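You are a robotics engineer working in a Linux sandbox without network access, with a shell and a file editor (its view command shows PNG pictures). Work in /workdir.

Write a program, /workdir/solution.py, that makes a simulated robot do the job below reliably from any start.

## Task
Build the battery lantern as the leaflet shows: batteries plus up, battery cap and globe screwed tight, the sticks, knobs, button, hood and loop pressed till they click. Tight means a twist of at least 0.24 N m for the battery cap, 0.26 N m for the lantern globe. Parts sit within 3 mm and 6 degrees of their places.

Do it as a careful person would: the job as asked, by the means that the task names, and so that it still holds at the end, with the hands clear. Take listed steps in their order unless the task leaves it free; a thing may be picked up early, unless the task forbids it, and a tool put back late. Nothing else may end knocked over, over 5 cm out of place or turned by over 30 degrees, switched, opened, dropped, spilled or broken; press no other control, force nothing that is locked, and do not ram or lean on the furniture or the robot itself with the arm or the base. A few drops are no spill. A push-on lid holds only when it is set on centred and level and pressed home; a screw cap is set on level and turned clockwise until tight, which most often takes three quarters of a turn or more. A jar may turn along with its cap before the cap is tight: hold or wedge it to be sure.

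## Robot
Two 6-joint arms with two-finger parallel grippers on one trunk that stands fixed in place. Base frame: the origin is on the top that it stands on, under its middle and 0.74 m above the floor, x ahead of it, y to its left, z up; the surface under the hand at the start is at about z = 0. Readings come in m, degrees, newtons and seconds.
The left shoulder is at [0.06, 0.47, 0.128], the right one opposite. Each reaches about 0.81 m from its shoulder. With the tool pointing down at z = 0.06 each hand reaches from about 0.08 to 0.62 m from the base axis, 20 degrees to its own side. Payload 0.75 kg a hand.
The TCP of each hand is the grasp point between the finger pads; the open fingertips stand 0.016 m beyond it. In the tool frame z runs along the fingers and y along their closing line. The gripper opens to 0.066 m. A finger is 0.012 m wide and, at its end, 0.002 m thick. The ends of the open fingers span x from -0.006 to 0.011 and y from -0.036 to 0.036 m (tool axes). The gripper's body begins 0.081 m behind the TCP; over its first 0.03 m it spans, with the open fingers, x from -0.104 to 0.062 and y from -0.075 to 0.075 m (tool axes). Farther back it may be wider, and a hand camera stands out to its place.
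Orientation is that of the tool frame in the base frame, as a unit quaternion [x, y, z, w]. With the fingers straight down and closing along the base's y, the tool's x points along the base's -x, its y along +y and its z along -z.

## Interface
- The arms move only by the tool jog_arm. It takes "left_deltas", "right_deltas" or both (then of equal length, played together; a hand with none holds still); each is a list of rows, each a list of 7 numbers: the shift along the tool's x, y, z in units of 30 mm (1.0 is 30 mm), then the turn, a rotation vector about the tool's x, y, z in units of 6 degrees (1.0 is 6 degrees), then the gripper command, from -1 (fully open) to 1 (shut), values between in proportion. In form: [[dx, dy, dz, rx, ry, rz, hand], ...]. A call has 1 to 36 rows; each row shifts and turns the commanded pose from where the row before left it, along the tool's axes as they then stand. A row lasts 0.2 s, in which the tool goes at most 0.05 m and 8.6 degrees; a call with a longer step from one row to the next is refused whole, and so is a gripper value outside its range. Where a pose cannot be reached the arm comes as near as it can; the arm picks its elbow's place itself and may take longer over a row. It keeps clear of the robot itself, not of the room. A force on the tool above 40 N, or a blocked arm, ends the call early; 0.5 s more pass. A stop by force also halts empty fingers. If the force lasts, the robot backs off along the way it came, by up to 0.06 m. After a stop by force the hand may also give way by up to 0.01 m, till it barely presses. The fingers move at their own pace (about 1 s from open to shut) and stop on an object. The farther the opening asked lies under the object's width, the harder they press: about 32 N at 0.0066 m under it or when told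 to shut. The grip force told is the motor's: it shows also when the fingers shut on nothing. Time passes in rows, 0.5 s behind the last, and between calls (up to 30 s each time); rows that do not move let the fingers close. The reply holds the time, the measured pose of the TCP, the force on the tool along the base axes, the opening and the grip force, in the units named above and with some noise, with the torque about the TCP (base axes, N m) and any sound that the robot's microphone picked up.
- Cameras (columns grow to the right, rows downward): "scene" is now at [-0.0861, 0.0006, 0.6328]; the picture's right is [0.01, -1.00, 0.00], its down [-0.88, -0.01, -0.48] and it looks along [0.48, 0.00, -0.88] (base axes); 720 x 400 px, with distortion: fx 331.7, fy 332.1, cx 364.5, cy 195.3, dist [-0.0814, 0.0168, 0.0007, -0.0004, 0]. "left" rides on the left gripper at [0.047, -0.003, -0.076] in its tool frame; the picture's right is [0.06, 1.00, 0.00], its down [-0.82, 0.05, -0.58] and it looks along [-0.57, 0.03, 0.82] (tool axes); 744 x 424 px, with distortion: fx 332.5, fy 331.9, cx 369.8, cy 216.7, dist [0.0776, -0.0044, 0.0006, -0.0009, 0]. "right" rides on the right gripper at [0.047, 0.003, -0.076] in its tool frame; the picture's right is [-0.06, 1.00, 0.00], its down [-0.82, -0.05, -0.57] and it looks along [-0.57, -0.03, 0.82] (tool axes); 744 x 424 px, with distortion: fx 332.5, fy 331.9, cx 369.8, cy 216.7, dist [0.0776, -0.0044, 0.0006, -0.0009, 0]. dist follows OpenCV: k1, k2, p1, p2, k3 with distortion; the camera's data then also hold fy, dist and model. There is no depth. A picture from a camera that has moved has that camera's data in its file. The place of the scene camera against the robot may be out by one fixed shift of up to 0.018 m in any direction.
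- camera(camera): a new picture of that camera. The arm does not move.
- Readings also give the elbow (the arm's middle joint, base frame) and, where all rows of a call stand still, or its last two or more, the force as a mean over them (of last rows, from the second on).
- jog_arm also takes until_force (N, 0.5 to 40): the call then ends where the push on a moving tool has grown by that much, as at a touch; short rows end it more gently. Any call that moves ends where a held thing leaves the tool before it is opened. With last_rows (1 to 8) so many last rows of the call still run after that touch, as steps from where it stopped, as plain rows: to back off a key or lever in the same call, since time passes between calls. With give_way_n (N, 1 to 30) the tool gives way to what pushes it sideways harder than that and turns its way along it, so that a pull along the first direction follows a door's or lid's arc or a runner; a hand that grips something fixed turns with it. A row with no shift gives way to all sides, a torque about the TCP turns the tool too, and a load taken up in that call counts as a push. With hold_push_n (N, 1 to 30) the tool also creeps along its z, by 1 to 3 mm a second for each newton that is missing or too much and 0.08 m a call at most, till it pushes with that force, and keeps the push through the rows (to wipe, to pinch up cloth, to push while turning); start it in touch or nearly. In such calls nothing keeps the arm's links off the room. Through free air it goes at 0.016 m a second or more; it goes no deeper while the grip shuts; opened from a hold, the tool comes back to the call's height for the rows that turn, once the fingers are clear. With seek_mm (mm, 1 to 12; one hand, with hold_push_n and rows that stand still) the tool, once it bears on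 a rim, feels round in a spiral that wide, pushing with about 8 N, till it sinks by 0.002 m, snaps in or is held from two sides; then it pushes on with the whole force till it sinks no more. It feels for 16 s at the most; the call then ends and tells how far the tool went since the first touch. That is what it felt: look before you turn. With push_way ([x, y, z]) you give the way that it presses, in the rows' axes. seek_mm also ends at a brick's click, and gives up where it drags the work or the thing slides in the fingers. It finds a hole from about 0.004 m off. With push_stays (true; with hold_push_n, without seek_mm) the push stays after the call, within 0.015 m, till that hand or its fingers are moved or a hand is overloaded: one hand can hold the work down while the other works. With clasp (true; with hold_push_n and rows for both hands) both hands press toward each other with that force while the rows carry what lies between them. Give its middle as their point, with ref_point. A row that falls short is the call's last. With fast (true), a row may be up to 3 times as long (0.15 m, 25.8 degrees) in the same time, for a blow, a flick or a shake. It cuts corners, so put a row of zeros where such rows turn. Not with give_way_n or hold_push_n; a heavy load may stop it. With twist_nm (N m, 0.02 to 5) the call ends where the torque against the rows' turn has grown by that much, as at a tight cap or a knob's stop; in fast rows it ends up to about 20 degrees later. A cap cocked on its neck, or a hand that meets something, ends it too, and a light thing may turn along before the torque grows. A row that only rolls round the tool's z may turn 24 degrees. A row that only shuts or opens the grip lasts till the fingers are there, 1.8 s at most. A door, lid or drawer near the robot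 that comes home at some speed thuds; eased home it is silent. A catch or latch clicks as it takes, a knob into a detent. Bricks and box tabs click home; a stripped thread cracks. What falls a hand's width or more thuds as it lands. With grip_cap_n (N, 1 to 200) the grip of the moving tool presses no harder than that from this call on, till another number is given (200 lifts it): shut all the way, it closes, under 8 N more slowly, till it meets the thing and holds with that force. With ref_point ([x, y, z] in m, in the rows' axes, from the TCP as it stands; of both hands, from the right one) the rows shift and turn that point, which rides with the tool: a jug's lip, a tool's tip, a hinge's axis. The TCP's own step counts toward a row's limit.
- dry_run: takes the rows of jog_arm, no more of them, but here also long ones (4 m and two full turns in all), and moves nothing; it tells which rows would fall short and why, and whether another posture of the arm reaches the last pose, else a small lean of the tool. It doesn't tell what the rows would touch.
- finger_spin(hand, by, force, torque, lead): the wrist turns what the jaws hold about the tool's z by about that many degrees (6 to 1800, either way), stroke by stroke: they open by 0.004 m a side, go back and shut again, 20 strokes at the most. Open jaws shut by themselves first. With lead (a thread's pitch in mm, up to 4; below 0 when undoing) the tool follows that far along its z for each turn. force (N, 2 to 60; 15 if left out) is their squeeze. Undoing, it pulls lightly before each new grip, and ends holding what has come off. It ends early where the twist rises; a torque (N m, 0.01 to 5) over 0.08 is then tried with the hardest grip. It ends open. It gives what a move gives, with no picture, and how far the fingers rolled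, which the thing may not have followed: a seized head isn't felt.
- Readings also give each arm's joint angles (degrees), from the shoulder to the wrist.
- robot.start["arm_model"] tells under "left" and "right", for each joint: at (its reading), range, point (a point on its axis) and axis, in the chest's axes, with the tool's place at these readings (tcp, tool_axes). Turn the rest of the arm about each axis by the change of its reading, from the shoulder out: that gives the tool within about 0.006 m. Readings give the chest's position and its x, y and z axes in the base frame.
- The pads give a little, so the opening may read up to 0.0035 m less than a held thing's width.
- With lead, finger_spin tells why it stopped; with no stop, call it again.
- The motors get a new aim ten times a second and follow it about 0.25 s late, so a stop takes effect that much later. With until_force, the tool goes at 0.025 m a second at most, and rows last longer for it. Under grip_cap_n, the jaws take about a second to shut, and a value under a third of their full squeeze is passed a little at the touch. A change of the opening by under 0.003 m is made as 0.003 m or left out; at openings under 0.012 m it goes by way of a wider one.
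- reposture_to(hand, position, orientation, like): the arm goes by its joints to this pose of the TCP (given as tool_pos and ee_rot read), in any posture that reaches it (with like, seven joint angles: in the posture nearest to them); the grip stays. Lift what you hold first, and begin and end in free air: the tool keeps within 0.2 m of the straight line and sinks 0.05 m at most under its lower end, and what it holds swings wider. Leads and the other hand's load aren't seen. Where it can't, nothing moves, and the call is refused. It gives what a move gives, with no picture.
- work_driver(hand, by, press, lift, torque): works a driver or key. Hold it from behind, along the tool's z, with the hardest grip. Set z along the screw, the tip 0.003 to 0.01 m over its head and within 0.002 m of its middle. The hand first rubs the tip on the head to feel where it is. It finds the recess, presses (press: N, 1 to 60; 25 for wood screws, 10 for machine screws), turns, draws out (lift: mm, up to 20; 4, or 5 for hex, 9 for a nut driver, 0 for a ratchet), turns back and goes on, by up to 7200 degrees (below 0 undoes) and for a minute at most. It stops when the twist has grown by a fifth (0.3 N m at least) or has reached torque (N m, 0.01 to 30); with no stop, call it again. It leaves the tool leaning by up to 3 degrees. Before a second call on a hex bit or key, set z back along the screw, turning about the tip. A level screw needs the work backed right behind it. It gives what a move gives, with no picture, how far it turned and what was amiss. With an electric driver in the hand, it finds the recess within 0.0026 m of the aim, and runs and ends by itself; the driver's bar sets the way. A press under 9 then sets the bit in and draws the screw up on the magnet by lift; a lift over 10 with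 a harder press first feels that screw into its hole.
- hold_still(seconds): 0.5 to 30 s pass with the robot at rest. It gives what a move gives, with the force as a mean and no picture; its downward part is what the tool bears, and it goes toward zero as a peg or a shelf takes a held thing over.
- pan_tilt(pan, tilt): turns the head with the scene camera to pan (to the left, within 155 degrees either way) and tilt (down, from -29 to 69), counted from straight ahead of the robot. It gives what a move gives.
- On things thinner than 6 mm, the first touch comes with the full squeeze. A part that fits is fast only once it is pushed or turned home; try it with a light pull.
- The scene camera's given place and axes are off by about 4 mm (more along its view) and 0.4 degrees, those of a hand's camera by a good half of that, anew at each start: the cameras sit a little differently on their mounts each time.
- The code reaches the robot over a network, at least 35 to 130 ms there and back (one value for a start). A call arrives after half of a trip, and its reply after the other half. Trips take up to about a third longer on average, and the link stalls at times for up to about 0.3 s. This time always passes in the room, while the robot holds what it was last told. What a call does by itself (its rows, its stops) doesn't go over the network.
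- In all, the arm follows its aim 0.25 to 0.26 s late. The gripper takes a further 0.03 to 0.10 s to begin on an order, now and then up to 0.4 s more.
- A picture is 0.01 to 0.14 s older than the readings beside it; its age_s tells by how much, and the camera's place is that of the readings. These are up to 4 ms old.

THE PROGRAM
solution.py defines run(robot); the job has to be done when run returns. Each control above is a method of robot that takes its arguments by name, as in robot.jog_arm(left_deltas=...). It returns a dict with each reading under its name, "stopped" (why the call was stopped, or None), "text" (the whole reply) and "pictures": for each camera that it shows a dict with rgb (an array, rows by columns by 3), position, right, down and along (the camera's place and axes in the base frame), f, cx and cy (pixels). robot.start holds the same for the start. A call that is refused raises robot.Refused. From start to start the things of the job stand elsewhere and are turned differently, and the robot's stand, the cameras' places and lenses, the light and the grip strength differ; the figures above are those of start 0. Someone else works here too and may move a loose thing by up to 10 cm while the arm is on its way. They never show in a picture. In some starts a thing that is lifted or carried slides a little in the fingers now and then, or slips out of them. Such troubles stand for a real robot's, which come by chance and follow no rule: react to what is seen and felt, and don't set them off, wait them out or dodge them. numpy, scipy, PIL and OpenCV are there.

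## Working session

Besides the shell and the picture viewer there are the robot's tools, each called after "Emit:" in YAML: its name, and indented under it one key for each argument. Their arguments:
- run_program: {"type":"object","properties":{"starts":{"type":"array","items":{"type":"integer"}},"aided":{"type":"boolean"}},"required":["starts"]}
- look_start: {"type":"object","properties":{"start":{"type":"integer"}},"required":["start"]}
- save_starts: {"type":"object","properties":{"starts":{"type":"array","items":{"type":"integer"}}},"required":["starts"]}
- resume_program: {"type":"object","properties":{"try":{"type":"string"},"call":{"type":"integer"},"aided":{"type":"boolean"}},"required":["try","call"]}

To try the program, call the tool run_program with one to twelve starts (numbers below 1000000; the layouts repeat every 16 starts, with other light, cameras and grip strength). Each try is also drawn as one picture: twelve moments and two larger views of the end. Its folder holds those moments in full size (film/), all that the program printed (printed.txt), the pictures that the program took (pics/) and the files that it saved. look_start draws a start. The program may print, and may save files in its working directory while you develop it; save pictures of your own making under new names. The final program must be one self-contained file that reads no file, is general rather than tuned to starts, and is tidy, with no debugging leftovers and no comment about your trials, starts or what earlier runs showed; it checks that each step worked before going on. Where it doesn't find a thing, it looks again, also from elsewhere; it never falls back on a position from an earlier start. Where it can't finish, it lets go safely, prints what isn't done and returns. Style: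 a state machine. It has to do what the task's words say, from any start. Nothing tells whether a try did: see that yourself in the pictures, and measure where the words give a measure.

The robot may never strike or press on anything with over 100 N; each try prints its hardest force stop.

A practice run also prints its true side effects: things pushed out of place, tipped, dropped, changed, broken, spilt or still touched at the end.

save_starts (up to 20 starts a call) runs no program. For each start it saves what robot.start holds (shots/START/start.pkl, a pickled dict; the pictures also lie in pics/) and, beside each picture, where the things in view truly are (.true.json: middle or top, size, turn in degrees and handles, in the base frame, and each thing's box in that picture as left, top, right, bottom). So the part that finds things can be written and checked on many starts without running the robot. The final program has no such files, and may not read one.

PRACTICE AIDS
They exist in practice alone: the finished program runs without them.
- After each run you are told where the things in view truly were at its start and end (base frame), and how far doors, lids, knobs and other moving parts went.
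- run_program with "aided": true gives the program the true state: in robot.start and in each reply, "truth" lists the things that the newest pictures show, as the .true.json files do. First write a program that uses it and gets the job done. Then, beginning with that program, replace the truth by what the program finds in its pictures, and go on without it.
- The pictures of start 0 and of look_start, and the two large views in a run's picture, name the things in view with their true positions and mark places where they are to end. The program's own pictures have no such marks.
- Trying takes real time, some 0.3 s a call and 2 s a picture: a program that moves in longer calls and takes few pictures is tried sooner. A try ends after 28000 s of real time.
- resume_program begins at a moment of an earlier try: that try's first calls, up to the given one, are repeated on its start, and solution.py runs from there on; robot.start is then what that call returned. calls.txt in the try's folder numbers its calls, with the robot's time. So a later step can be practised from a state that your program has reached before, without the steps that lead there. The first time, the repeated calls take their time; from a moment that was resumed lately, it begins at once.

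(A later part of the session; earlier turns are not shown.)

```bash
cd /workdir && cat src/i_plan.py; cat src/e_space.py
```

```text
# ---------------------------------------------------------------- planning

class Step:
    """A step of the leaflet. The seats are on a base, as they end up. Over its seat, a part can pass sideways at the
    height `clear`, has found its way in under the height `home`, and is let go from the height `proud`, by opening the
    hand a `gap` wider. A part that hides its seat is held aside by `peek` for the last look, and it may go on at a `tilt`."""

    def __init__(self, kind, base, places, height, fastening, clear, home, proud, gap=7, peek=0, tilt=0):
        self.kind, self.base, self.fastening = kind, base, fastening
        self.seats = [pose(None, np.array([*place, height]) * MM) for place in places]
        self.clear, self.home, self.proud, self.peek = clear * MM, home * MM, proud * MM, peek * MM
        self.opening = min(kind.width + gap * MM, 0.066)
        self.turns = spins(36) @ pose(turn([tilt * DEG, 0, 0]))


AXIS = [(0, 0)]
STEPS = [*(Step(knob, FOOT, [PINS[knob.name]], 20, "click", 10, 7.5, 1.5) for knob in KNOBS),
         Step(BATTERY, FOOT, TUBES, 20, "drop", 34, 12, 4),
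         Step(CAP, FOOT, [NECK], 46, "screw", 25, 10, 7, gap=11),
         Step(RING, CAP, AXIS, 28.5, "hook", 16, 14, 15, gap=18, tilt=6),
         Step(STICK, CAP, SOCKETS, 36.5, "click", 9.5, 8.3, 4.5),
         Step(REFLECTOR, CAP, AXIS, 95, "drop", 8, 4, 0),
         Step(GLOBE, CAP, AXIS, 37, "screw", 79, 10.5, 7, gap=11),
         Step(HOOD, GLOBE, AXIS, 82, "click", 6, 3.5, 1.2, peek=90),
         Step(LOOP, HOOD, AXIS, 28.5, "click", 8.5, 5, 1.2, gap=26)]
HANDOVER_COST = 3
TIPPING_COST = 30
SHOVE = 0.03


def whims(failures, shape):
    """Chance costs that grow with the number of failures, so that the same choice is not made again and again."""
    return np.random.default_rng(failures).random(shape) * 2 * max(failures - 1, 0)


def squared(held):
    """A held part's frame turned about its axis until its y points along the tool's."""
    return held @ pose(turn(UP * (heading(held[1, :3]) - np.pi / 2)))


def clamped(kind, held):
    """A part's frame in the tool's frame once the fingers have straightened and centred it."""
    grip, axis = apply(held, UP * kind.level), held[:3, 2]
    held = pose(swing(axis, unit(axis * [1, 0, 1])), [grip[0], -kind.aside, grip[2]]) @ shifted(held, -grip)
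    return held if kind in (CAP, LOOP) else squared(held)


def grasps_of(kind):
    """The tool's frames in the part's frame; from above, the fingers pass on both sides of the loop's bow."""
    return np.array([spins(4)[int(kind is LOOP and abs(pitch) < 45 * DEG)] @ kind.grasp(pitch) for pitch in kind.pitches])


def sight_costs(kind):
    """What each pitch costs at the lantern, where the camera must see the seat and not look straight along a slender part, and
    where a slanting fingertip would keep the ring from sinking."""
    pitches = kind.pitches / DEG
    slender = kind.level > 4 * kind.radius
    return (np.maximum(-10 - pitches, 0) / 12) ** 2 + 3 * slender * (abs(pitches - 27) < 9) + (kind is RING) * (pitches / 12) ** 2


def table_grasps(kind, frames, count=36):
    """For each frame and pitch, the tool frames that take a part resting there, with the fingers closing level."""
    sideways = np.cross(UP, frames[:, :3, 2])
    if np.linalg.norm(sideways[0]) < 0.7:
        return frames[:, None, None] @ spins(2 if kind is LOOP else count) @ grasps_of(kind)[:, None]
    rolls = [pose(turn(UP * (heading(way @ frame[:3, :3]) - np.pi / 2))) for frame, way in zip(frames, sideways)]
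    return (frames @ rolls)[:, None, None] @ spins(2) @ grasps_of(kind)[:, None]


def seat_costs(arm, step, seat, blocks):
    tools = shifted(seat, UP * step.proud) @ step.turns @ grasps_of(step.kind)[:, None]
    return efforts(arm, tools, step.opening, blocks, step.clear - step.proud + 0.012, 0.3).min(1) + sight_costs(step.kind)


def next_seat(table, step):
    """The free seat that would be hardest to fill last."""
    base = table.frame_of(step.base)
    taken = [(table.foot @ part.frame)[:3, 3] for part in table.has(step.kind)]
    seats = [pose(table.foot[:3, :3], (base @ seat)[:3, 3]) for seat in step.seats]
    free = [seat for seat in seats if all(np.linalg.norm(seat[:3, 3] - place) > 0.01 for place in taken)]

    def hardness(seat):
        blocks = table.blocks() + [Block(other, *section) for other in free if other is not seat for section in step.kind.profile]
        return min(seat_costs(arm, step, seat, blocks).min() for arm in table.arms)

    return max(free, key=hardness) if len(free) > 1 else free[0]


def free_spots(table, part, near, count=10):
    """Places on the bare table with room for a part, spread out and as near as can be to some points."""
    spots = np.array([(x, y, 0) for x in np.arange(0, 0.5, 0.02) for y in np.arange(-0.5, 0.5, 0.02)])
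    size = max(part.kind.radius, part.kind.height / 2)
    spare = clearance(spots[:, None] + 0.004 * UP, table.blocks(part), 0.1)[:, 0] - size
    costs = np.max([np.linalg.norm((spots - point)[:, :2], axis=1) for point in near], 0) + 2 * np.maximum(0.04 - spare, 0)
    costs[(spare < 0.012) | (np.linalg.norm(spots, axis=1) < 0.11)] = np.inf
    chosen = []
    while len(chosen) < count and np.isfinite(costs.min()):
        chosen.append(spots[costs.argmin()])
        costs[np.linalg.norm(spots - chosen[-1], axis=1) < 0.045] = np.inf
    return chosen


def home_ground(arm):
    """The point of the table where an arm has the most freedom."""
    return arm.chain.shoulder * [1, 0.5, 0] + [0.26, 0, 0]


def table_rests(kind, spots):
    """Arrays of frames in which a part can be left at some spots: first standing, if it is steady, and then lying."""
    if kind is not STICK:
        yield np.array([pose(None, spot) for spot in spots])
    for rest in [rest for rest, _ in kind.rests if abs(rest[2, 2]) < 0.35]:
        yield np.concatenate([pose(None, spot) @ kind.placings(rest) for spot in spots[:6]])


def laying_tools(kind, held, rests, lean):
    """The tool frames that hold a part on the table in some rests, or leaning from them by an angle."""
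    frames = rests[:, None] @ spins(24 if abs(rests[0, 2, 2]) > 0.95 else 2) @ pose(turn([0, lean, 0]))
    frames[..., 2, 3] -= (frames[..., 2, :3] @ kind.points.T).min(-1) + frames[..., 2, 3] if lean else 0
    return (frames @ inverse(squared(held))).reshape(-1, 4, 4)


def lean_of(frame):
    return np.arccos(np.clip(frame[2, 2], -1, 1))


class Move:
    """A way to handle a part: the arm, its tool's frame in the part's frame, the fingers' opening, and either the stop at
    which the part is put down for a new grip, or the stroke by which it is shoved, or neither if it goes to its seat."""

    def __init__(self, arm, grasp, opening, stop=None, stroke=None):
        self.arm, self.grasp, self.opening, self.stop, self.stroke = arm, grasp, opening, stop, stroke


def cheapest(costs, count):
    """The indices of the least finite costs of an array."""
    return [index for index in zip(*np.unravel_index(np.argsort(costs, axis=None)[:count], costs.shape)) if np.isfinite(costs[index])]


def afloat(table, part):
    """A part's frame, lifted out of the floor if it was measured too low."""
    depth = table.floor(part.middle) - apply(part.frame, part.kind.points)[:, 2].min()
    return shifted(part.frame, UP * max(depth, 0) * (part.kind is not LOOP))


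def moves(table, step, part, seat, count=16):
    """The ways to bring a part to its seat, or to a better place on the table, the best first."""
    kind, blocks, frame = part.kind, table.blocks(part), afloat(table, part)
    for higher, slant in ((0, 0.06), (2.5, 0.06), (0, 0.4), (2.5, 0.4)):
        tools = table_grasps(kind, shifted(frame, UP * higher * MM)[None])[0]
        taking = np.array([efforts(arm, tools, kind.opening, blocks, 0.05, slant) for arm in table.arms])
        if np.isfinite(taking.min()):
            break
    onward = np.array([seat_costs(arm, step, seat, blocks) for arm in table.arms])
    stops = np.full(onward.shape, None)
    handover = HANDOVER_COST * (1 + part.moves) ** 2
    if not (taking.min(2) + onward).min() < taking.min() + onward.min() + handover:
        shared = [arm.chain.shoulder for arm in table.arms] + [seat[:3, 3]]
        near = [home_ground(table.nearest_arm(part.middle))] if frame[2, 2] < -0.7 else shared
        spots = free_spots(table, part, near)
        for rests in list(table_rests(kind, spots))[:1 if frame[2, 2] > 0.7 else 2]:
            there = np.array([efforts(arm, table_grasps(kind, rests, 12), kind.opening, blocks, 0.05).min(2) for arm in table.arms])
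            via = there + (there + onward[:, None]).min((0, 2))[:, None] + handover + 2 * (rests[0, 2, 2] < 0.5)
            for index in zip(*np.nonzero(via.min(1) < onward)):
                stops[index], onward[index] = rests[via.argmin(1)[index]], via.min(1)[index]
        for index in zip(*np.nonzero(np.isinf(onward) & (frame[2, 2] < 0.7))):
            stops[index], onward[index] = pose(None, spots[0]), handover + TIPPING_COST * abs(kind.pitches[index[1]] + 10 * DEG)
    costs = taking + onward[..., None] + whims(part.troubles, taking.shape)
    return [Move(table.arms[side], inverse(frame) @ tools[pitch, spin], kind.opening, stops[side, pitch])
            for side, pitch, spin in cheapest(costs, count)]


def makeshifts(table, part):
    """Ways to take a part out of a tight place by any grip that there is room for, the best first."""
    kind, frame, opening = part.kind, afloat(table, part), min(part.kind.width + 8 * MM, 0.066)
    lowest = kind.profile[kind.profile[:, 1] < kind.level, 1].max() + 8 * MM
    shifts = np.linspace(0, lowest - kind.level, 3) if part.lying else np.array([0, 2.5, 5]) * MM
    tools = table_grasps(kind, np.array([frame @ pose(None, UP * shift) for shift in shifts]))
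    costs = np.array([efforts(arm, tools, opening, table.blocks(part), 0.05) for arm in table.arms])
    stop = pose(None, free_spots(table, part, [home_ground(table.nearest_arm(part.middle))], 1)[0])
    return [Move(table.arms[side], inverse(frame) @ tools[tuple(index)], opening, stop)
            for side, *index in cheapest(costs + whims(part.troubles, costs.shape), 6)]


def shoves(table, part):
    """Ways to shove a part into the open with the closed fingertips, the best first."""
    kind, blocks, frame, floor = part.kind, table.blocks(part), afloat(table, part), table.floor(part.middle)
    own, middle = [Block(frame, *section) for section in kind.profile], part.middle * [1, 1, 0] + UP * floor
    walls = [block for block in blocks if block.distance(middle - UP * MM) > 0]
    body, pushes = apply(frame, kind.points), []
    for way in circle(1, 0, 24):
        spare = clearance(body + np.linspace(0, SHOVE, 7)[:, None, None] * way, walls).min(1)
        if spare.min() > min(spare[0], 0) - 1 * MM and spare[-1] > spare[0] + 4 * MM:
            across = np.cross(UP, way)
            for lane, height in product(np.linspace(-0.8, 0.8, 5), np.array([4, 8, 12]) * MM):
                end = middle + across * lane * ((body - middle) @ across).max() + UP * height
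                trail = end - np.arange(0.06, 0, -MM)[:, None] * way * [1, 1, 0]
                gaps_behind = clearance(trail[None], own)[0]
                start = trail[(gaps_behind < 7 * MM).argmax()]
                if gaps_behind.min() < 0 and clearance(start[None, None], walls).min() > 1.5 * MM:
                    pushes.append((2 * abs(lane) + 0.4 * height / MM - 200 * spare[-1], start, way * (SHOVE + 5 * MM)))
    pushes = sorted(pushes, key=lambda push: push[0])[:30]
    leans = np.array([pose(turn(axis * lean * DEG) @ DOWN) for lean, count in ((0, 1), (20, 4), (40, 4)) for axis in circle(1, 0, count)])
    turns = (spins(8)[:, None] @ leans @ pose(None, -TIPS)).reshape(-1, 4, 4)
    tools = np.reshape([[pose(None, start + stroke * share) @ turns for _, start, stroke in pushes] for share in (0, 0.5, 1)],
                       (3, -1, len(turns), 4, 4))
    costs = np.array([np.maximum(efforts(arm, tools[0], 0, blocks + own, 0.05, 1), efforts(arm, tools[1:], 0, blocks, 0.05, 1).max(0))
                      for arm in table.arms]) + np.reshape([push[0] for push in pushes], (-1, 1))
    return [Move(table.arms[side], inverse(frame) @ tools[0, push, spin], 0, stroke=pushes[push][2])
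            for side, push, spin in cheapest(costs + whims(part.troubles, costs.shape), 6)]


def settled(part):
    """The rest on the table that a part falls into from its frame."""
    rest = max((rest for rest, _ in part.kind.rests), key=lambda rest: -abs(rest[2, 2] - part.frame[2, 2]))
    if abs(rest[2, 2]) > 0.95:
        return pose(swing(part.frame[:3, 2], rest[:3, 2]) @ part.frame[:3, :3], part.frame[:3, 3] * [1, 1, 0] + rest[:3, 3])
    return pose(turn(UP * heading(part.frame[:3, 2])), part.frame[:3, 3] * [1, 1, 0]) @ rest

# ---------------------------------------------------------------- free space

class Block:
    """An obstacle: a box with rounded upright edges, or a cylinder."""

    def __init__(self, frame, radius, low, high, half=(0, 0)):
        self.back, self.radius, self.low, self.high, self.half = inverse(frame), radius, low, high, np.array(half)

    def distance(self, points):
        local = apply(self.back, points)
        x, y = abs(local[..., 0]) - self.half[0], abs(local[..., 1]) - self.half[1]
        flat = np.where((x > 0) & (y > 0), np.hypot(x, y), np.maximum(x, y)) - self.radius
        tall = np.maximum(self.low - local[..., 2], local[..., 2] - self.high)
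        return np.where((flat > 0) & (tall > 0), np.hypot(flat, tall), np.maximum(flat, tall))


def carried(tools, points):
    """Points of the tool's frame for an array of tool frames."""
    return points @ np.swapaxes(tools[..., :3, :3], -1, -2) + tools[..., None, :3, 3]


def clearance(points, blocks, far=0.04):
    """The distance from each point of some clouds to the nearest block, up to `far`."""
    middles = points.mean(1)
    extents = np.linalg.norm(points - middles[:, None], axis=2).max(1)
    least = np.full(points.shape[:2], far)
    for block in blocks:
        near = np.flatnonzero(block.distance(middles) < extents + far)
        if len(near):
            least[near] = np.minimum(least[near], block.distance(points[near]))
    return least


def comfortable(arm, joints):
    """Which postures are well within the joints' ranges and away from the stretched elbow and the straight wrist."""
    low, high = arm.chain.limits.T + np.array([[8], [-8]]) * DEG
    low[[2, 3, 4]], high[3] = (arm.chain.crook + 22 * DEG, -130 * DEG, 14 * DEG), 130 * DEG
    return ((joints > low) & (joints < high)).all(-1)


def gaps(arm, joints, points, blocks):
    """The clearance of each of the hand's points, and of the forearm, from blocks and table, for an array of postures."""
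    elbow, wrist, tools = arm.chain.links(joints)
    forearm = wrist[:, None] + np.linspace(0, 0.6, 4)[:, None] * (elbow - wrist)[:, None]
    skin = carried(tools, points)
    return np.c_[np.minimum(clearance(skin, blocks), skin[..., 2]), clearance(forearm, blocks, 0.08) - 0.04]


def room(arm, joints, points, blocks):
    return gaps(arm, joints, points, blocks).min(1)


def strain(arm, joints, points, blocks):
    """How awkward each posture is, by its reach, its twist and its nearness to obstacles; infinite where it is impossible."""
    costs = np.full(len(joints), np.inf)
    able = np.flatnonzero(comfortable(arm, joints))
    if len(able):
        joints = joints[able]
        wanted = np.r_[np.interp(-points[:, 2], [-0.01, 0.07], [0.008, 0.025]), [0.03] * 4]
        share = gaps(arm, joints, points, blocks) / wanted
        costs[able] = (4 * np.sort(np.maximum(1 - share, 0) ** 2)[:, -12:].mean(1) + 4 * np.maximum(1 - share.min(1), 0) ** 2
                       + 0.1 * joints[:, 5] ** 2 + (np.maximum(60 * DEG - joints[:, 2], 0) / (25 * DEG)) ** 2)
        costs[able[share.min(1) < 0.12]] = np.inf
    return costs


def raised(arm, joints, height, reach=np.inf):
    """The posture with the tool at least at a height, and the wrist drawn in to a reach or as far as that height takes."""
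    tool = arm.chain.forward(joints)
    tool[2, 3] = max(tool[2, 3], height)
    wrist = tool[:3, 3] - arm.chain.hand * tool[:3, 2] - arm.chain.shoulder
    radius, most = np.linalg.norm(wrist[:2]), min(reach, np.sqrt(max(0.575 ** 2 - wrist[2] ** 2, 0.05)))
    tool[:2, 3] += wrist[:2] / radius * (np.clip(radius, 0.22, most) - radius)
    return arm.chain.backward(tool)


def detours(arm, start, goal):
    """Lists of postures between two others, the low and short ones first."""
    yield []
    levels = arm.chain.forward(np.array([start, goal]))[:, 2, 3]
    for height in (0.06, 0.09, 0.12, 0.15, 0.19, 0.23, 0.29):
        first, last = ([raised(arm, joints, level) for level in (low + 0.035, height) if low < level <= height]
                       for joints, low in zip((start, goal), levels))
        yield first + last[::-1]
        for reach in (0.38, 0.27) if abs(goal - start)[0] > 0.25 else ():
            yield first + [raised(arm, joints, height, reach) for joints in (start, goal)] + last[::-1]


def route(arm, goal, points, blocks, margin=0.022):
    """Joint angles that lead to the goal by the roomiest way found, or None if there is no clear way.

    Where an end has little room, the way may rise from it, but it has to gain room as it goes aside or turns.
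    """
    start, chance = arm.joints, np.random.default_rng(0)
    ends = room(arm, np.array([start, goal]), points, blocks) - 2 * MM

    def judged(vias):
        """How far a way falls short of the room that is wanted, and of the room that is needed; and the way."""
        corners = [start, *vias, goal]
        if vias and not comfortable(arm, np.array(vias)).all():
            return np.inf, np.inf, vias
        dense = np.vstack([np.linspace(a, b, int(abs(b - a) @ [30, 30, 20, 12, 12, 6]) + 2) for a, b in zip(corners, corners[1:])])
        tools = arm.chain.forward(dense)
        changes = tools[:, None] - tools[[0, -1]]
        aside = np.linalg.norm(changes[..., :2, 3], axis=2) + 0.03 * np.linalg.norm(changes[..., :3, :3], axis=(2, 3))
        wanted, spare = (ends + 0.3 * aside).min(1), room(arm, dense, points, blocks)
        return (np.minimum(wanted, margin) - spare).max(), (np.minimum(wanted - 4 * MM, 0.4 * margin) - spare).max(), vias

    best = np.inf, np.inf, []
    for vias in detours(arm, start, goal):
        if best[0] > 1 * MM:
            best = min(best, judged(vias), key=lambda way: way[0] + 0.5 * MM * len(way[2]))
    for _ in range(400):
        if best[0] > 4 * MM:
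            corners = [start, *best[2], goal]
            index, new = chance.integers(1, len(corners)), chance.random() < 0.3
            if new or index == len(corners) - 1:
                corners.insert(index, corners[index - 1] + chance.random() * (corners[index] - corners[index - 1]))
            corners[index] = corners[index] + chance.normal(0, [1, 1, 1, 1, 1, 2]) * chance.choice([0.03, 0.1, 0.3])
            best = min(best, judged(corners[1:-1]), key=lambda way: way[0] + 1 * MM * len(way[2]))
    if best[0] > 0.004: note("route short", best[0], best[1])
    return best[2] + [goal] if best[1] < 0 else None


def efforts(arm, tools, opening, blocks, lift, slant=0.06):
    """How awkward each of an array of tool frames is, if it is also to be left straight upward and the fingers close level."""
    above = tools.copy()
    above[..., 2, 3] += lift
    tilts = np.arccos(np.clip(-tools[..., 2, 2], -1, 1))
    points = hand_points(opening)
    able = (tilts < 82 * DEG) & (abs(tools[..., 2, 1]) < slant)
    able[able] = (tools[able][:, 2, :3] @ points.T).min(1) + tools[able][:, 2, 3] > 0
    able[able] = comfortable(arm, arm.joints_for(above[able]))
    costs = np.full(tilts.shape, np.inf)
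    stretch = np.maximum(50 * DEG - arm.joints_for(above[able])[:, 2], 0) / (8 * DEG)
    costs[able] = strain(arm, arm.joints_for(tools[able]), points, blocks) + stretch ** 2 + (tilts[able] / (25 * DEG)) ** 2
    return costs
```

```bash
cd /workdir && cat src/h_scene.py; cat ck.py; ls runs/057_start137/pics | sed -n 1,8p; cat runs/057_start137/pics/326_left.json; ls runs/057_start137/film
```

```text
# ---------------------------------------------------------------- the table

def rod(start, end, radius):
    return Shape().tube(0, radius / MM, 0, np.linalg.norm(end - start) / MM).placed(pose(swing(UP, unit(end - start)), start))


def body_screens(arms, looking=None):
    """The solids of the robot that may hide the table; of the arm that looks, only its base."""
    screens = rod(0 * UP, 0.02 * UP, 0.064) + rod(0 * UP, MAST_TOP, 0.036)
    for arm in arms:
        floor = arm.chain.shoulder * [1, 1, 0]
        screens += rod(floor - 0.01 * UP, floor + 0.015 * UP, 0.112) + rod(floor, floor + 0.17 * UP, 0.08)
        screens += rod(floor + [0, 0, 0.03], floor + [-0.22, 0, 0.03], 0.075)
        if arm is not looking:
            elbow, wrist, tool = arm.chain.links(arm.joints)
            screens += rod(arm.chain.shoulder, elbow, 0.06) + rod(elbow, wrist, 0.06)
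            screens += Shape().hull(hand_points(0.066) / MM, -10).placed(tool)
    return screens


MAST_TOP = np.array([-0.2, 0, 0.5])
NEST_BOARD = (np.array([0.0, 0]), (0.075, 0.065), 0.006)
FOOT_TOP = (np.array([0.0, 0]), (0.052, 0.04), 0.0193)
RACK_BOARD = (np.array([-0.022, 0]), (0.046, 0.08), 0.01)


class Table:
    """What is known of the things on the table. The frames of fitted parts are relative to the foot."""

    def __init__(self, arms):
        self.arms = arms
        self.foot = self.rack = None
        self.leaflets, self.clutter = [], []
        self.loose, self.fitted, self.phantoms = [], [], []

    def nearest_arm(self, point):
        return min(self.arms, key=lambda arm: np.linalg.norm(arm.chain.shoulder - point))

    def has(self, kind):
        return [part for part in self.fitted if part.kind is kind]

    def frame_of(self, kind):
        return self.foot if kind is FOOT else self.foot @ self.has(kind)[-1].frame

    def lantern_shape(self, origin):
        """The lantern as far as it is built, in the axes of a frame."""
        foot = inverse(origin) @ self.foot
        shape = Shape().join(foot_shape(bare=not self.has(CAP)), foot)
        for part in self.fitted:
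            shape.join(part.kind.shape, foot @ part.frame, edges=part.kind is not BATTERY or not self.has(CAP))
        return shape

    def shift(self, shift):
        """Moves all that the head has seen, once the place of its camera is better known."""
        self.foot, self.rack = (frame if frame is None else shifted(frame, shift) for frame in (self.foot, self.rack))
        self.leaflets = [(shifted(frame, shift), half) for frame, half in self.leaflets]
        self.clutter = [(middle + shift, radius) for middle, radius in self.clutter]
        for part in self.loose:
            part.frame = shifted(part.frame, shift)

    def boards(self):
        """Frame, half size and height of the boards that things can stand on."""
        boards = (self.foot, NEST_BOARD), (self.foot, FOOT_TOP), (self.rack, RACK_BOARD)
        return [(frame @ pose(None, [*middle, 0]), half, height) for frame, (middle, half, height) in boards if frame is not None]

    def floor(self, point):
        return max([0] + [height for frame, half, height in self.boards() if (abs(apply(inverse(frame), point)[:2]) < half).all()])

    def blocks(self, but=None):
        neck = self.foot @ pose(None, [*NECK * MM, 0])
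        blocks = [Block(self.foot, 0.011, 0, 0.0195, (0.045, 0.033)), Block(neck, 0.029, 0, 0.042), Block(neck, 0.025, 0, 0.054),
                  Block(np.eye(4), 0.06, 0, 0.03), Block(pose(swing(UP, unit(MAST_TOP))), 0.04, 0, 0.7)]
        blocks += [Block(frame, 0, 0, height, half) for frame, half, height in self.boards()]
        blocks += [Block(frame @ pose(turn([0, lean, 0]), [behind, 0, 0]), 0, 0, 0.305, (0.03, half + 0.004))
                   for frame, half in self.leaflets for behind, lean in ((0.025, 0.3), (0.17, -0.3))]
        blocks += [Block(pose(None, [0.6, side, 0]), 0, 0, 0.3, (0.25, 0.27)) for side in (-1, 1)]
        blocks += [Block(pose(None, middle), radius, 0, 0.036) for middle, radius in self.clutter]
        if self.rack is not None:
            blocks += [Block(self.rack @ pose(None, [*np.array(at) * MM, 0]), radius, 0, height)
                       for places, radius, height in ((HOLDERS, 0.009, 0.02), (WELLS, 0.011, 0.032)) for at in places]
        for arm in self.arms:
            base = pose(None, arm.chain.shoulder * [1, 1, 0])
            blocks += [Block(base, 0.08, 0, 0.17), Block(base, 0.105, 0, 0.012)]
        fitted = [(part.kind, self.foot @ part.frame) for part in self.fitted]
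        for kind, frame in fitted + [(part.kind, part.frame) for part in self.loose if part is not but]:
            blocks += [Block(frame, *section) for section in kind.profile]
        return blocks

    def screens(self):
        """The solids of the leaflets and the lantern."""
        screens = []
        for frame, half in self.leaflets:
            corners = [np.add(corner, [0, y, 0]) / MM for corner in (0, LEAFLET_TOP, [0.19, 0, 0]) for y in (-half, half)]
            screens += Shape().hull(corners, -4).placed(frame)
        for part in self.fitted:
            for radius, low, high in part.kind.profile / MM:
                screens += Shape().tube(0, radius, low, high, skin=-4).placed(self.foot @ part.frame)
        return screens

    def chart(self, view, looking=None, with_foot=False, **window):
        """A view's chart without the robot and the fixed things."""
        chart = Chart(view, view.screens + body_screens(self.arms, looking) + self.screens(), **window)
        chart.blank(FOOT.sketch[with_foot:], self.foot, 0 if with_foot else 3)
        if self.rack is not None:
            chart.blank(RACK.sketch[len(HOLDERS):], self.rack)
        return chart

    def find_leaflets(self, view):
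        """Finds the leaflets; one that stands to a side is taken to go on where it is out of view."""
        self.leaflets = []
        for frame, half in Chart(view, [], half=(0.5, 1.2), steepness=0.3).leaflets():
            more = np.sign(frame[1, 3]) * (abs(frame[1, 3]) > 0.4) * 0.2
            self.leaflets.append((frame @ pose(None, [0, more, 0]), half + abs(more)))

    def furnish(self, view):
        """Finds the leaflets, the rack and the sticks in it."""
        self.find_leaflets(view)
        chart = self.chart(view)
        for rack in chart.candidates(RACK)[:1]:
            if rack.score > 0.45:
                self.rack = rack.frame
                self.loose = [Part(STICK, rack.frame @ pose(None, np.array([*at, 11]) * MM)) for at in HOLDERS]

    def lacking(self, kind):
        return kind.count - sum(part.kind is kind for part in self.loose + self.fitted)

    def groundings(self, kind, frame, eye):
        """A frame on the table moved along the line of sight onto each board that it may stand on, the highest first."""
        middle = apply(frame, kind.middle)
        way = (eye - middle) / (eye[2] - middle[2])
        heights = sorted((height for _, _, height in self.boards() if self.floor(middle + way * height) >= height), reverse=True)
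        return [shifted(frame, way * height) for height in heights + [0] if self.floor(middle + way * height) <= height] or [frame]

    def grounded(self, part, eye):
        part.frame = self.groundings(part.kind, part.frame, eye)[0]
        return part

    def track(self, chart, slack, but=None):
        """Follows the known parts in a chart and blanks them; returns those that should show and do not."""
        gone = []
        for part in sorted(self.loose, key=lambda part: (-part.middle[2], -part.kind.radius)):
            if part is not but:
                seen = chart.match(part.kind, part.frame, 0.014)
                if seen.score > 0.5 and np.linalg.norm(seen.middle - part.middle) > slack:
                    part.frame = seen.frame
                if seen.score < 0.3 and part.plain and chart.shows(part) > 0.8:
                    gone.append(part)
                else:
                    chart.blank(part.kind.sketch, seen.frame if seen.score > 0.3 else part.frame)
        return gone

    def discover(self, chart, phantoms, weakest):
        """Adds the parts that are lacking and show in a chart: the plain ones first, and the large before the small."""
        for least in (0.62, weakest):
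            for kind in KINDS:
                for part in chart.candidates(kind, self.lacking(kind)) if self.lacking(kind) > 0 else []:
                    if (self.lacking(kind) > 0 and min(part.score, chart.match(kind, part.frame, 0.004).score) > least
                            and not self.haunted(part, phantoms)):
                        chart.blank(kind.sketch, part.frame)
                        self.loose.append(self.grounded(part, chart.eye))

    def survey(self, view):
        """Brings everything up to date from the head's view."""
        chart = self.chart(view)
        chart.crop()
        gone = self.track(chart, 0.009)
        self.loose = [part for part in self.loose if part not in gone]
        self.discover(chart, self.phantoms, 0.4)
        self.clutter = [(middle, radius) for middle, radius in chart.spots()
                        if all(np.linalg.norm((part.middle - middle)[:2]) > radius + part.kind.radius + 0.015 for part in self.loose)]

    @staticmethod
    def haunted(part, phantoms):
        """How many times a part like this one was wrongly believed to be there."""
        return sum(other.kind is part.kind and np.linalg.norm(other.middle - part.middle) < 0.025 for other in phantoms)

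    def reject(self, part):
        """Forgets a part that a close look did not find; its troubles count how often that happened there."""
        self.loose.remove(part)
        part.troubles = 1 + self.haunted(part, self.phantoms)
        self.phantoms.append(part)

    def solids(self, but=None):
        return [solid for part in self.loose if part is not but for solid in part.kind.shape.placed(part.frame)]

    def any_rest(self, kind, point, view):
        """The best fit of a part that shows near a point, in whichever way it may rest or lean there."""
        reach = int(view.focal[0] * (0.3 * kind.radius + 0.3 * kind.height) / np.linalg.norm(point - view.eye)) + 6
        fits = []
        for rest, _ in kind.rests:
            spot = point + (view.eye - point) * (apply(rest, kind.middle)[2] - point[2]) / (view.eye[2] - point[2])
            for frame in pose(None, spot * [1, 1, 0]) @ kind.placings(rest):
                for frame in self.groundings(kind, frame, view.eye):
                    covariance = resting_spread(Part(kind, frame), 8)
                    fits.append(Fit(kind.shape, view, frame, covariance, search=reach, scales=(5, 4, 3, 2, 1.5, 1, 1)))
        fits = sorted(fits, key=lambda fit: -fit.merit)[:3]
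        fits = [Fit(kind.shape, view, fit.frame, resting_spread(Part(kind, fit.frame), 3)) for fit in fits]
        leaning = [Fit(kind.shape, view, fit.frame, spread(4, 10), scales=(6, 5, 4, 3, 2, 1.5, 1, 1)) for fit in fits]
        return max(fits + leaning, key=lambda fit: fit.merit - 0.1 * (fit in leaning))

    def hunt(self, kind, view, arm, spot):
        """Adds a part of the kind if its edges show in a hand's view, however it has fallen, on the table or on the foot."""
        chart = self.chart(view, arm, with_foot=True, middle=spot, half=(0.2, 0.2))
        self.track(chart, np.inf)
        view.screens = view.screens + self.solids() + self.lantern_shape(np.eye(4)).solids
        points = [chart.place(cell, 0.01) for cell in chart.seeds(kind, 3)] + [middle + 0.02 * UP for middle, _ in chart.spots()][:4]
        for fit in sorted((self.any_rest(kind, point, view) for point in points), key=lambda fit: -fit.merit):
            part = Part(kind, fit.frame)
            note("hunt", fit.quality, fit.count, part.middle, fit.frame[2, 2])
            if fit.merit > kind.sharpness + 0.08 and not self.haunted(part, self.phantoms):
                self.loose.append(part)
                return

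    def confirm(self, part, view, arm, fallen):
        """Sets a part's frame by its edges in a hand's view; tells whether it is there."""
        kind, chart = part.kind, self.chart(view, arm, middle=part.middle, half=(0.24, 0.24))
        self.track(chart, 0, part)
        view.screens = view.screens + self.solids(part)
        twins = [other.middle for other in self.loose if other.kind is kind and other is not part]
        guesses = [(part, 8, 25)] + [(self.grounded(seen, view.eye), 3, 0) for seen in chart.candidates(kind)[:2]
                                     if seen.score > 0.34 and all(np.linalg.norm(seen.middle - middle) > 0.02 for middle in twins)]
        best = max((Fit(kind.shape, view, guess.frame @ pose(turn(UP * roll * DEG)), resting_spread(guess, across), search=reach)
                    for guess, across, reach in guesses for roll in ((0, 16, -16) if kind is LOOP else (0,))), key=lambda fit: fit.quality)
        note("confirm", best.quality, best.count, best.frame[2, 2])
        if fallen or best.quality < kind.sharpness + 0.07:
            for guess, _, _ in guesses[:2]:
                other = self.any_rest(kind, guess.middle, view)
                note("other", other.quality, other.count, other.frame[2, 2])
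                best = other if other.merit > max(best.merit, kind.sharpness) + 0.08 else best
        if best.quality > kind.sharpness:
            part.frame = right_way_round(kind, best.frame, view)
        return best.quality > kind.sharpness


def goldenness(view, frame):
    """How yellow a picture is where a lying battery's plus end would be."""
    axis = apply(frame, np.linspace(0.038, 0.047, 8)[:, None] * UP)
    aside = unit(np.cross(view.eye - axis[0], frame[:3, 2]))
    skin = axis[:, None] + np.linspace(-3, 3, 5)[:, None] * MM * aside + 6 * MM * np.cross(frame[:3, 2], aside)
    return np.median(np.log(view.colours(view.project(skin.reshape(-1, 3))) + 12) @ [-1, 2, -1])


def right_way_round(kind, frame, view):
    """A part's frame, turned end for end if a battery's golden end, a knob's hole or the reflector's stub shows that it must be."""
    facing = unit(view.eye - frame[:3, 3]) @ frame[:3, 2]
    reverse = frame @ pose(turn([np.pi, 0, 0]), UP * (0.036 if kind is BATTERY else kind.profile[0, 2]))
    if kind is BATTERY and abs(frame[2, 2]) < 0.7 and abs(facing) < 0.7 and goldenness(view, reverse) > goldenness(view, frame):
        return Fit(kind.shape, view, reverse, resting_spread(Part(kind, reverse), 3)).frame
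    if kind in KNOBS and abs(facing) > 0.6 or kind is REFLECTOR and abs(facing) > 0.4:
        top_seen, bottom_seen = (frame, reverse) if facing > 0 else (reverse, frame)
        mark = Fit(REFLECTOR_STUB if kind is REFLECTOR else KNOB_HOLE, view, top_seen, spread(0.4, 0.5), scales=(1.5, 1, 1))
        note("mark", mark.quality, mark.count, facing)
        if mark.count > 12:
            return top_seen if (mark.quality > 0.48) == (kind is REFLECTOR) else bottom_seen
    return frame


def resting_spread(part, across):
    """How far a part may be from where it is thought to rest."""
    return spread([across, across, 1.5], [4, 4, 10] if part.kind is LOOP else [1, 1, 10] if part.lying else [0.4, 0.4, 20])


def grip_spread(tool, frame, slide, tip):
    """How far a part may have slid, tipped and rolled between the pads."""
    pads, closing, axis = apply(tool, PAD), tool[:3, 1], frame[:3, 2]
    changes = [np.r_[way * size * MM, 0, 0, 0] for way, size in zip(tool[:3, :3].T, (slide, 0.3, slide / 2))]
    changes += [np.r_[np.cross(way, frame[:3, 3] - point), way] * angle * DEG
                for way, point, angle in ((closing, pads, tip), (axis, frame[:3, 3], 10), (np.cross(closing, axis), pads, 0.7))]
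    return np.transpose(changes) @ changes
import pickle,types,numpy as np,glob,os,sys,json,cv2
from lib import *
def load(run,call=None):
    CK,V=pickle.load(open(f'/workdir/runs/{run}/ck.pkl','rb'))
    call=max(CK) if call is None else max(c for c in CK if c<=call)
    d=pickle.loads(CK[call]); st=pickle.load(open('/workdir/shots/0/start.pkl','rb'))
    robot=types.SimpleNamespace(start=st,Refused=Exception); job=Job(robot); K={k.name:k for k in KINDS}
    def P(p):
        if p is None: return None
        q=Part(K[p[0]],p[1],p[2]); q.moves,q.troubles=p[3:5]; return q
    for a,x in zip(job.arms,d['arms']): a.__dict__.update(x)
    job.table.__dict__.update(d['table']); job.__dict__.update(d['job'])
    for k,v in d['lists'].items(): setattr(job.table,k,[P(p) for p in v])
    job.arm=job.arms[d['arm']]; job.step=None if d['step'] is None else STEPS[d['step']]; job.part=P(d['part']) if d['pi'] is None else job.table.loose[d['pi']]
    job.move=d['move'] and Move(job.arms[d['move'][0]],*d['move'][1:]); job.state=d['state']; job.call=call
    return job,V
def picfile(run,call):
    """the file of the picture taken by a call"""
    lines=[l.split() for l in open(f'/workdir/runs/{run}/calls.txt')]
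    cams=[int(l[0]) for l in lines if l[-1]=='camera']
    fs=sorted(glob.glob(f'/workdir/runs/{run}/pics/*.png'),key=lambda f:int(os.path.basename(f).split('_')[0]))
    return fs[cams.index(call)-len(cams)]
def view_of(run,call,V=None):
    f=picfile(run,call); j=json.load(open(f[:-4]+'.json')); j['rgb']=cv2.imread(f)[...,::-1]; v=View(j)
    for x in V or []:
        if x['call']==call: v.frame,v.tool=x['frame'],x['tool']; v.screens=finger_screens(x['width'],v.tool); v.opening=x['width']
    return v
def pics(run,calls,out='/workdir/tmp/m.png',cols=2,scale=0.7,box=None):
    ims=[cv2.imread(picfile(run,c)) for c in calls]
    ims=[(255*(i/255.)**0.7).astype(np.uint8) for i in ims]
    if box: ims=[i[box[1]:box[3],box[0]:box[2]] for i in ims]
    montage(ims,out,cols,scale)
000_left.json
000_left.png
000_right.json
000_right.png
000_scene.json
000_scene.png
007_scene.json
007_scene.png
{"position": [0.373, 0.0948, 0.1318], "right": [-0.0372, 0.9986, 0.0383], "down": [0.9776, 0.0284, 0.2088], "along": [0.2074, 0.0452, -0.9772], "f": 332.5, "cx": 369.8, "cy": 216.7, "fy": 331.9, "dist": [0.0776, -0.0044, 0.0006, -0.0009, 0], "model": "radial", "age_s": 0.116}00_0s.png
01_77s.png
02_165s.png
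03_298s.png
04_501s.png
05_637s.png
06_723s.png
07_809s.png
08_997s.png
09_1144s.png
10_1244s.png
11_1340s.png
```

```bash
cd /workdir && cat src/d_motion.py | sed -n 1,220p; cat exp/dbg.py; cat build.py
```

```text
class Setback(Exception):
    """Something did not go as planned."""


class Overload(Setback):
    """The force on the tool, or a blocked arm, has ended a move."""


class Link:
    """The robot's controls, with the newest readings and the number of clicks heard, less those that came undone."""

    def __init__(self, robot):
        self.robot, self.state, self.clicks = robot, robot.start, 0

    def call(self, control, **arguments):
        self.state = getattr(self.robot, control)(**arguments)
        for sound in re.findall("snap|click|pop", " ".join(re.findall("heard:.*", self.state["text"]))):
            self.clicks += -1 if sound == "pop" else 1
        return self.state

    def view(self, camera):
        return View(self.robot.camera(camera=camera)["pictures"][camera])


class Arm:
    """One arm with soft joints. Motor angles are as read; joint angles and tool frames are the true ones, as far as the
    flaws are known: an offset for each joint, and the sag of shoulder, elbow and wrist under the arm's weight.
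    """

    PLAY = np.array([0.22, 0.65, 0.45, 0.15, 0.15, 0.3]) * DEG
    DROOP = np.array([0, 0.4, -0.2, 0, 0.1, 0]) * DEG
    FINE = np.array([0.05, 0.12, 0.12, 0.1, 0.1, 0.3]) * DEG
    STIFFNESS = np.array([92, 330, 260, 49, 86, 30])

    def __init__(self, link, side):
        self.link, self.side = link, side
        self.chain = Chain(link.state, side)
        self.flaws = np.zeros(9)
        self.mount = self.told_mount = inverse(self.read_tool) @ View(link.state["pictures"][side]).frame
        self.pictures = 1
        self.grip = 1 - self.width / 0.033
        self.forget()

    def read(self, name):
        return np.array(self.link.state[f"{self.side}_{name}"], float)

    @property
    def width(self):
        return min(float(self.read("width")), 0.066)

    @property
    def read_tool(self):
        return pose(Rotation.from_quat(self.read("ee_rot")).as_matrix(), self.read("tool_pos"))

    @property
    def motors(self):
        return self.chain.backward(self.read_tool)

    @property
    def joints(self):
        return self.motors + self.bend(self.motors, self.flaws)

    @property
    def tool(self):
        return self.chain.forward(self.joints)

    def bend(self, motors, flaws):
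        return flaws[:6] + self.chain.weight(motors) * np.r_[0, flaws[6:9], flaws[8], 0]

    def tool_at(self, motors, flaws):
        return self.chain.forward(motors + self.bend(motors, flaws))

    def motors_for(self, joints):
        return joints - self.bend(joints - self.flaws[:6], self.flaws)

    def joints_for(self, tools):
        return self.chain.backward(tools)

    def look(self):
        """A picture of the hand's camera, placed by the calibrated arm and screened by its fingers."""
        view = self.link.view(self.side)
        self.pictures += 1
        self.told_mount = nudged(self.told_mount, change_between(inverse(self.read_tool) @ view.frame, self.told_mount) / self.pictures)
        view.motors = self.chain.backward(view.frame @ inverse(self.told_mount))
        view.tool = self.tool_at(view.motors, self.flaws)
        view.frame, view.screens = view.tool @ self.mount, finger_screens(self.width, view.tool)
        return view

    def forget(self):
        """Takes the command to be where the arm is."""
        self.aim, self.droop = self.motors, self.DROOP.copy()

    def jog(self, rows, **options):
        """Sends rows; tells whether the command went all the way."""
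        reply = self.link.call("jog_arm", **{f"{self.side}_deltas": rows}, **options)
        short = "out of reach" in reply["text"]
        if reply["stopped"] or short:
            self.forget()
        if reply["stopped"]:
            raise (Setback if "left the tool" in reply["stopped"] else Overload)(reply["stopped"])
        return not short

    def rows(self, aims, pace):
        """The rows that lead the command through the given motor angles."""
        passed = [self.aim]
        for aim in aims:
            frames = self.chain.forward(np.linspace(passed[-1], aim, 9))
            steps = np.array([change_between(after, before) for before, after in zip(frames, frames[1:])])
            count = 8 * (np.linalg.norm(steps.reshape(8, 2, 3), axis=2) / [0.047, 8.2 * DEG]).max() / pace
            passed += list(np.linspace(passed[-1], aim, max(1, int(np.ceil(count))) + 1)[1:])
        frames = self.chain.forward(np.array(passed))
        steps = [inverse(before) @ after for before, after in zip(frames, frames[1:])]
        return [[*(step[:3, 3] / 0.03).tolist(), *(turn_of(step[:3, :3]) / (6 * DEG)).tolist(), self.grip] for step in steps]

    def reaches(self, path):
        """Whether the robot would follow the way through some joint angles."""
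        reply = self.link.robot.dry_run(**{f"{self.side}_deltas": self.rows(self.motors_for(np.array(path)), 3)[:36]})
        return not any("fall short" in name for name in reply)

    def send(self, aims, pace, **options):
        """Leads the command through motor angles; tells whether it got there."""
        rows = self.rows(aims, pace)
        if not all(self.jog(rows[first:first + 36], **options) for first in range(0, len(rows), 36)):
            return False
        self.aim = aims[-1]
        return True

    def follow(self, path, pace=1.0, learn=0.7):
        """Goes through joint angles, leading each joint by its play, and rests in the middle of the play."""
        if np.isnan(path).any():
            raise Setback("the way leads out of reach")
        goal, aims, ways = self.motors, [], np.zeros(6)
        for motors in self.motors_for(np.array(path)):
            moving = abs(motors - goal) > self.FINE
            ways, goal = np.where(moving, np.sign(motors - goal), ways), np.where(moving, motors, goal)
            aims.append(goal + ways * self.PLAY - self.droop)
        if self.send(aims + [aims[-1], goal - self.droop], pace):
            self.droop += learn * (self.motors - goal)
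            if abs(self.droop - self.DROOP).max() > 2.5 * DEG:
                note("rebased", self.droop / DEG)
                self.aim, self.droop = self.aim + self.droop - self.DROOP, self.DROOP.copy()

    def line(self, goal, step=0.015):
        """Joint angles along the straight way to a tool frame."""
        here = self.tool
        change = change_between(goal, here)
        count = int(np.linalg.norm(change[:3]) / step + np.linalg.norm(change[3:]) / 0.15) + 1
        return self.joints_for(np.array([nudged(here, change * (index + 1) / count) for index in range(count)]))

    def slide(self, goal, pace=0.5, touching=False):
        self.follow(self.line(goal), pace, 0 if touching else 0.7)

    def rise(self, height):
        """Goes straight up, as far as that keeps the elbow bent."""
        goal = shifted(self.tool, UP * height)
        for _ in range(3):
            path = self.line(goal, 0.008)
            path = path[path[:, 2] > self.chain.crook + 12 * DEG]
            if len(path):
                self.follow(path, 0.5)
            if not len(path) or self.tool[2, 3] > self.chain.forward(path[-1])[2, 3] - 6 * MM:
                return
            note("rise short", (goal[2, 3] - self.tool[2, 3]) * 1e3)

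    def settle(self, goal, across=0.8 * MM, along=1.5 * MM, point=PAD, tries=6):
        """Corrects the tool's place until a point of the tool is near enough to where it should be."""
        for _ in range(tries):
            miss = apply(self.tool, point) - apply(goal, point)
            if np.linalg.norm(miss[:2]) < across and abs(miss[2]) < along:
                return
            self.follow([self.joints_for(goal)])

    def lower(self, goal, point=PAD, stride=2.5 * MM):
        """Goes down to a tool frame in strides, each aimed anew; tells whether it got there without meeting anything."""
        free, stalls = self.read("force")[2], 0
        height = apply(self.tool, point)[2] - apply(goal, point)[2]
        while height > 0.7 * MM and stalls < 3:
            droop = self.droop.copy()
            self.follow([self.joints_for(shifted(goal, UP * max(height - stride, 0)))])
            before, height = height, apply(self.tool, point)[2] - apply(goal, point)[2]
            stalls = stalls + 1 if before - height < 0.4 * MM else 0
            note("   v", show(change_between(self.tool @ pose(None, point), goal @ pose(None, point)))[:3], self.read("force"))
            if self.read("force")[2] > free + 3.5:
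                self.droop = droop
                return False
        return stalls < 3

    def seek(self, force):
        """Feels round for a hole under the held part, and pushes it in."""
        self.link.call("jog_arm", **{f"{self.side}_deltas": [[0] * 6 + [self.grip]] * 3}, hold_push_n=force, seek_mm=4,
                       push_way=(-self.read_tool[2, :3]).tolist())
        self.forget()

    def untangle(self, joints):
        """Goes to a posture by the robot's own means if the elbow or the wrist has folded over."""
        if abs(np.delete(self.read("joint angles"), 2) * self.chain.senses * DEG - self.motors).max() > 8 * DEG:
            tool, like = self.chain.forward(joints), np.insert(joints * self.chain.senses / DEG, 2, 0)
            note("untangle", self.read("joint angles"), self.motors / DEG)
            self.link.call("reposture_to", hand=self.side, position=tool[:3, 3].tolist(), like=like.tolist(),
                           orientation=Rotation.from_matrix(tool[:3, :3]).as_quat().tolist())
            self.forget()

    def open_to(self, width, **options):
        self.grip = float(np.clip(1 - width / 0.033, -1, 1))
        self.jog([[0] * 6 + [self.grip]], **options)

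    def twirl(self, angle):
        """Takes a screw top lightly, runs it down its thread by an angle and lets go; tells whether it turned freely."""
        sunk = self.joints_for(shifted(self.tool, -UP * LEAD * angle / (2 * np.pi)))
        try:
            self.open_to(0, grip_cap_n=7.5)
            return self.send([self.aim + sunk - self.joints + [0, 0, 0, 0, 0, angle]], 1, twist_nm=0.1)
        except Overload:
            return False
        finally:
            self.open_to(0.066, grip_cap_n=200)

    def wring(self, torque):
        """Takes a screw top firmly, turns it in small steps and lets go; tells whether the twist, read at rest, rose to a torque."""
import pickle,time,sys,types,os
np.set_printoptions(suppress=True,precision=2,linewidth=200)
LOG=open('log.txt','w',buffering=1)
def show(x): return np.round(np.asarray(x)*[1e3,1e3,1e3,57.296,57.296,57.296],1)
def note(*a): print('  ',*[round(float(x),4 if abs(x)<.1 else 2) if isinstance(x,(float,np.floating)) else x for x in a],file=LOG)
NC=[0]; VIEWS=[]
class Spy:
    def __init__(s,r): s.r=r; s.start=r.start; s.Refused=r.Refused
    def __getattr__(s,n):
        def f(**a):
            r=getattr(s.r,n)(**a); NC[0]+=1
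            extra=[l for l in r['text'].split('\n') if l and not l.startswith(('t:','left_','right_','chest','head','stops so','left joints','right joints'))]
            if extra and n!='camera' and (n!='dry_run' or 'short' in r['text']): print('   >>',NC[0],n,' | '.join(extra)[:260],file=LOG)
            return r
        return f
_look=Arm.look
def look(self):
    v=_look(self); VIEWS.append(dict(call=NC[0],side=self.side,frame=v.frame,tool=v.tool,width=self.width)); print('   [pic',NC[0],']',file=LOG); return v
Arm.look=look
_print=print
LOST=[]
def print(*a,**k):
    if 'is to be seen' in str(a): LOST.append(1)
    _print(*a,**k)
    if 'file' not in k: _print('!!',*a,file=LOG)
def dump(job,state):
    t=job.table; P=lambda p:None if p is None else (p.kind.name,p.frame,p.score,p.moves,p.troubles)
    d=dict(state=state.__name__,resume=job.resume.__name__,arms=[{k:v for k,v in a.__dict__.items() if k not in('link','chain')} for a in job.arms],
      table=dict(foot=t.foot,rack=t.rack,leaflets=t.leaflets,clutter=t.clutter),lists={k:[P(p) for p in getattr(t,k)] for k in('loose','fitted','phantoms')},
      job={k:v for k,v in job.__dict__.items() if k not in('link','arms','table','arm','step','part','move','resume')},clicks=job.link.clicks,arm=job.arms.index(job.arm),
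      step=job.step and STEPS.index(job.step),part=P(job.part),pi=t.loose.index(job.part) if job.part in t.loose else None,
      move=job.move and (job.arms.index(job.move.arm),job.move.grasp,job.move.opening,job.move.stop,job.move.stroke),call=NC[0])
    CK[NC[0]]=pickle.dumps(d); pickle.dump((CK,VIEWS),open('ck.pkl','wb'))
CK={}
def trace(job,state):
    print(f'{NC[0]} t={job.link.state["t"]:.0f} cpu={time.process_time():.0f} {state.__name__} {job.step.kind.name if job.step else ""}',file=LOG); dump(job,state)
    if STOP and STOP(job,state) or len(LOST)>1: raise SystemExit
STOP=None
def restore(robot,path,call):
    d=pickle.loads(pickle.load(open(path,'rb'))[0][call]); st=pickle.load(open('/workdir/shots/0/start.pkl','rb')); real=robot.start
    robot.start={**st,**{k:v for k,v in real.items() if k!='pictures'}}; job=Job(robot); K={k.name:k for k in KINDS}; NC[0]=call
    def P(p):
        if p is None: return None
        q=Part(K[p[0]],p[1],p[2]); q.moves,q.troubles=p[3:]; return q
    for a,x in zip(job.arms,d['arms']): a.__dict__.update(x)
    job.table.__dict__.update(d['table']); job.__dict__.update(d['job']); job.link.clicks=d['clicks']
    for k,v in d['lists'].items(): setattr(job.table,k,[P(p) for p in v])
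    job.arm=job.arms[d['arm']]; job.step=None if d['step'] is None else STEPS[d['step']]; job.part=P(d['part']) if d['pi'] is None else job.table.loose[d['pi']]
    job.move=d['move'] and Move(job.arms[d['move'][0]],*d['move'][1:]); job.resume=getattr(job,d.get('resume','survey'))
    if job.step and job.held is not None and job.step.kind not in (CAP,LOOP): job.held=squared(job.held)
    return job,getattr(job,d['state'])
def pick(t):
    T=lambda r,c:[float(l.split()[1]) for l in open(f'/workdir/runs/{r}/calls.txt') if l.split()[0]==str(c)][0]
    r,c=min(RESUME,key=lambda x:abs(T(*x)-t)); note('resumed',r,c,T(r,c),t); return f'/workdir/runs/{r}/ck.pkl',c
def run(robot):
    robot=Spy(robot); job,state=(lambda j:(j,j.start))(Job(robot)) if not RESUME else restore(robot,*pick(robot.start['t']))
    try: job.run(state)
    except SystemExit: pass
    except Exception:
        import traceback; traceback.print_exc(file=LOG); _print(traceback.format_exc()[-600:])
RESUME=None
import glob,sys
parts=[open(f).read() for f in sorted(glob.glob('/workdir/src/*.py'))]
for f in sys.argv[1:]: parts.append(open(f).read())
open('/workdir/solution.py','w').write('\n'.join(p.rstrip('\n')+'\n' for p in parts))
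```

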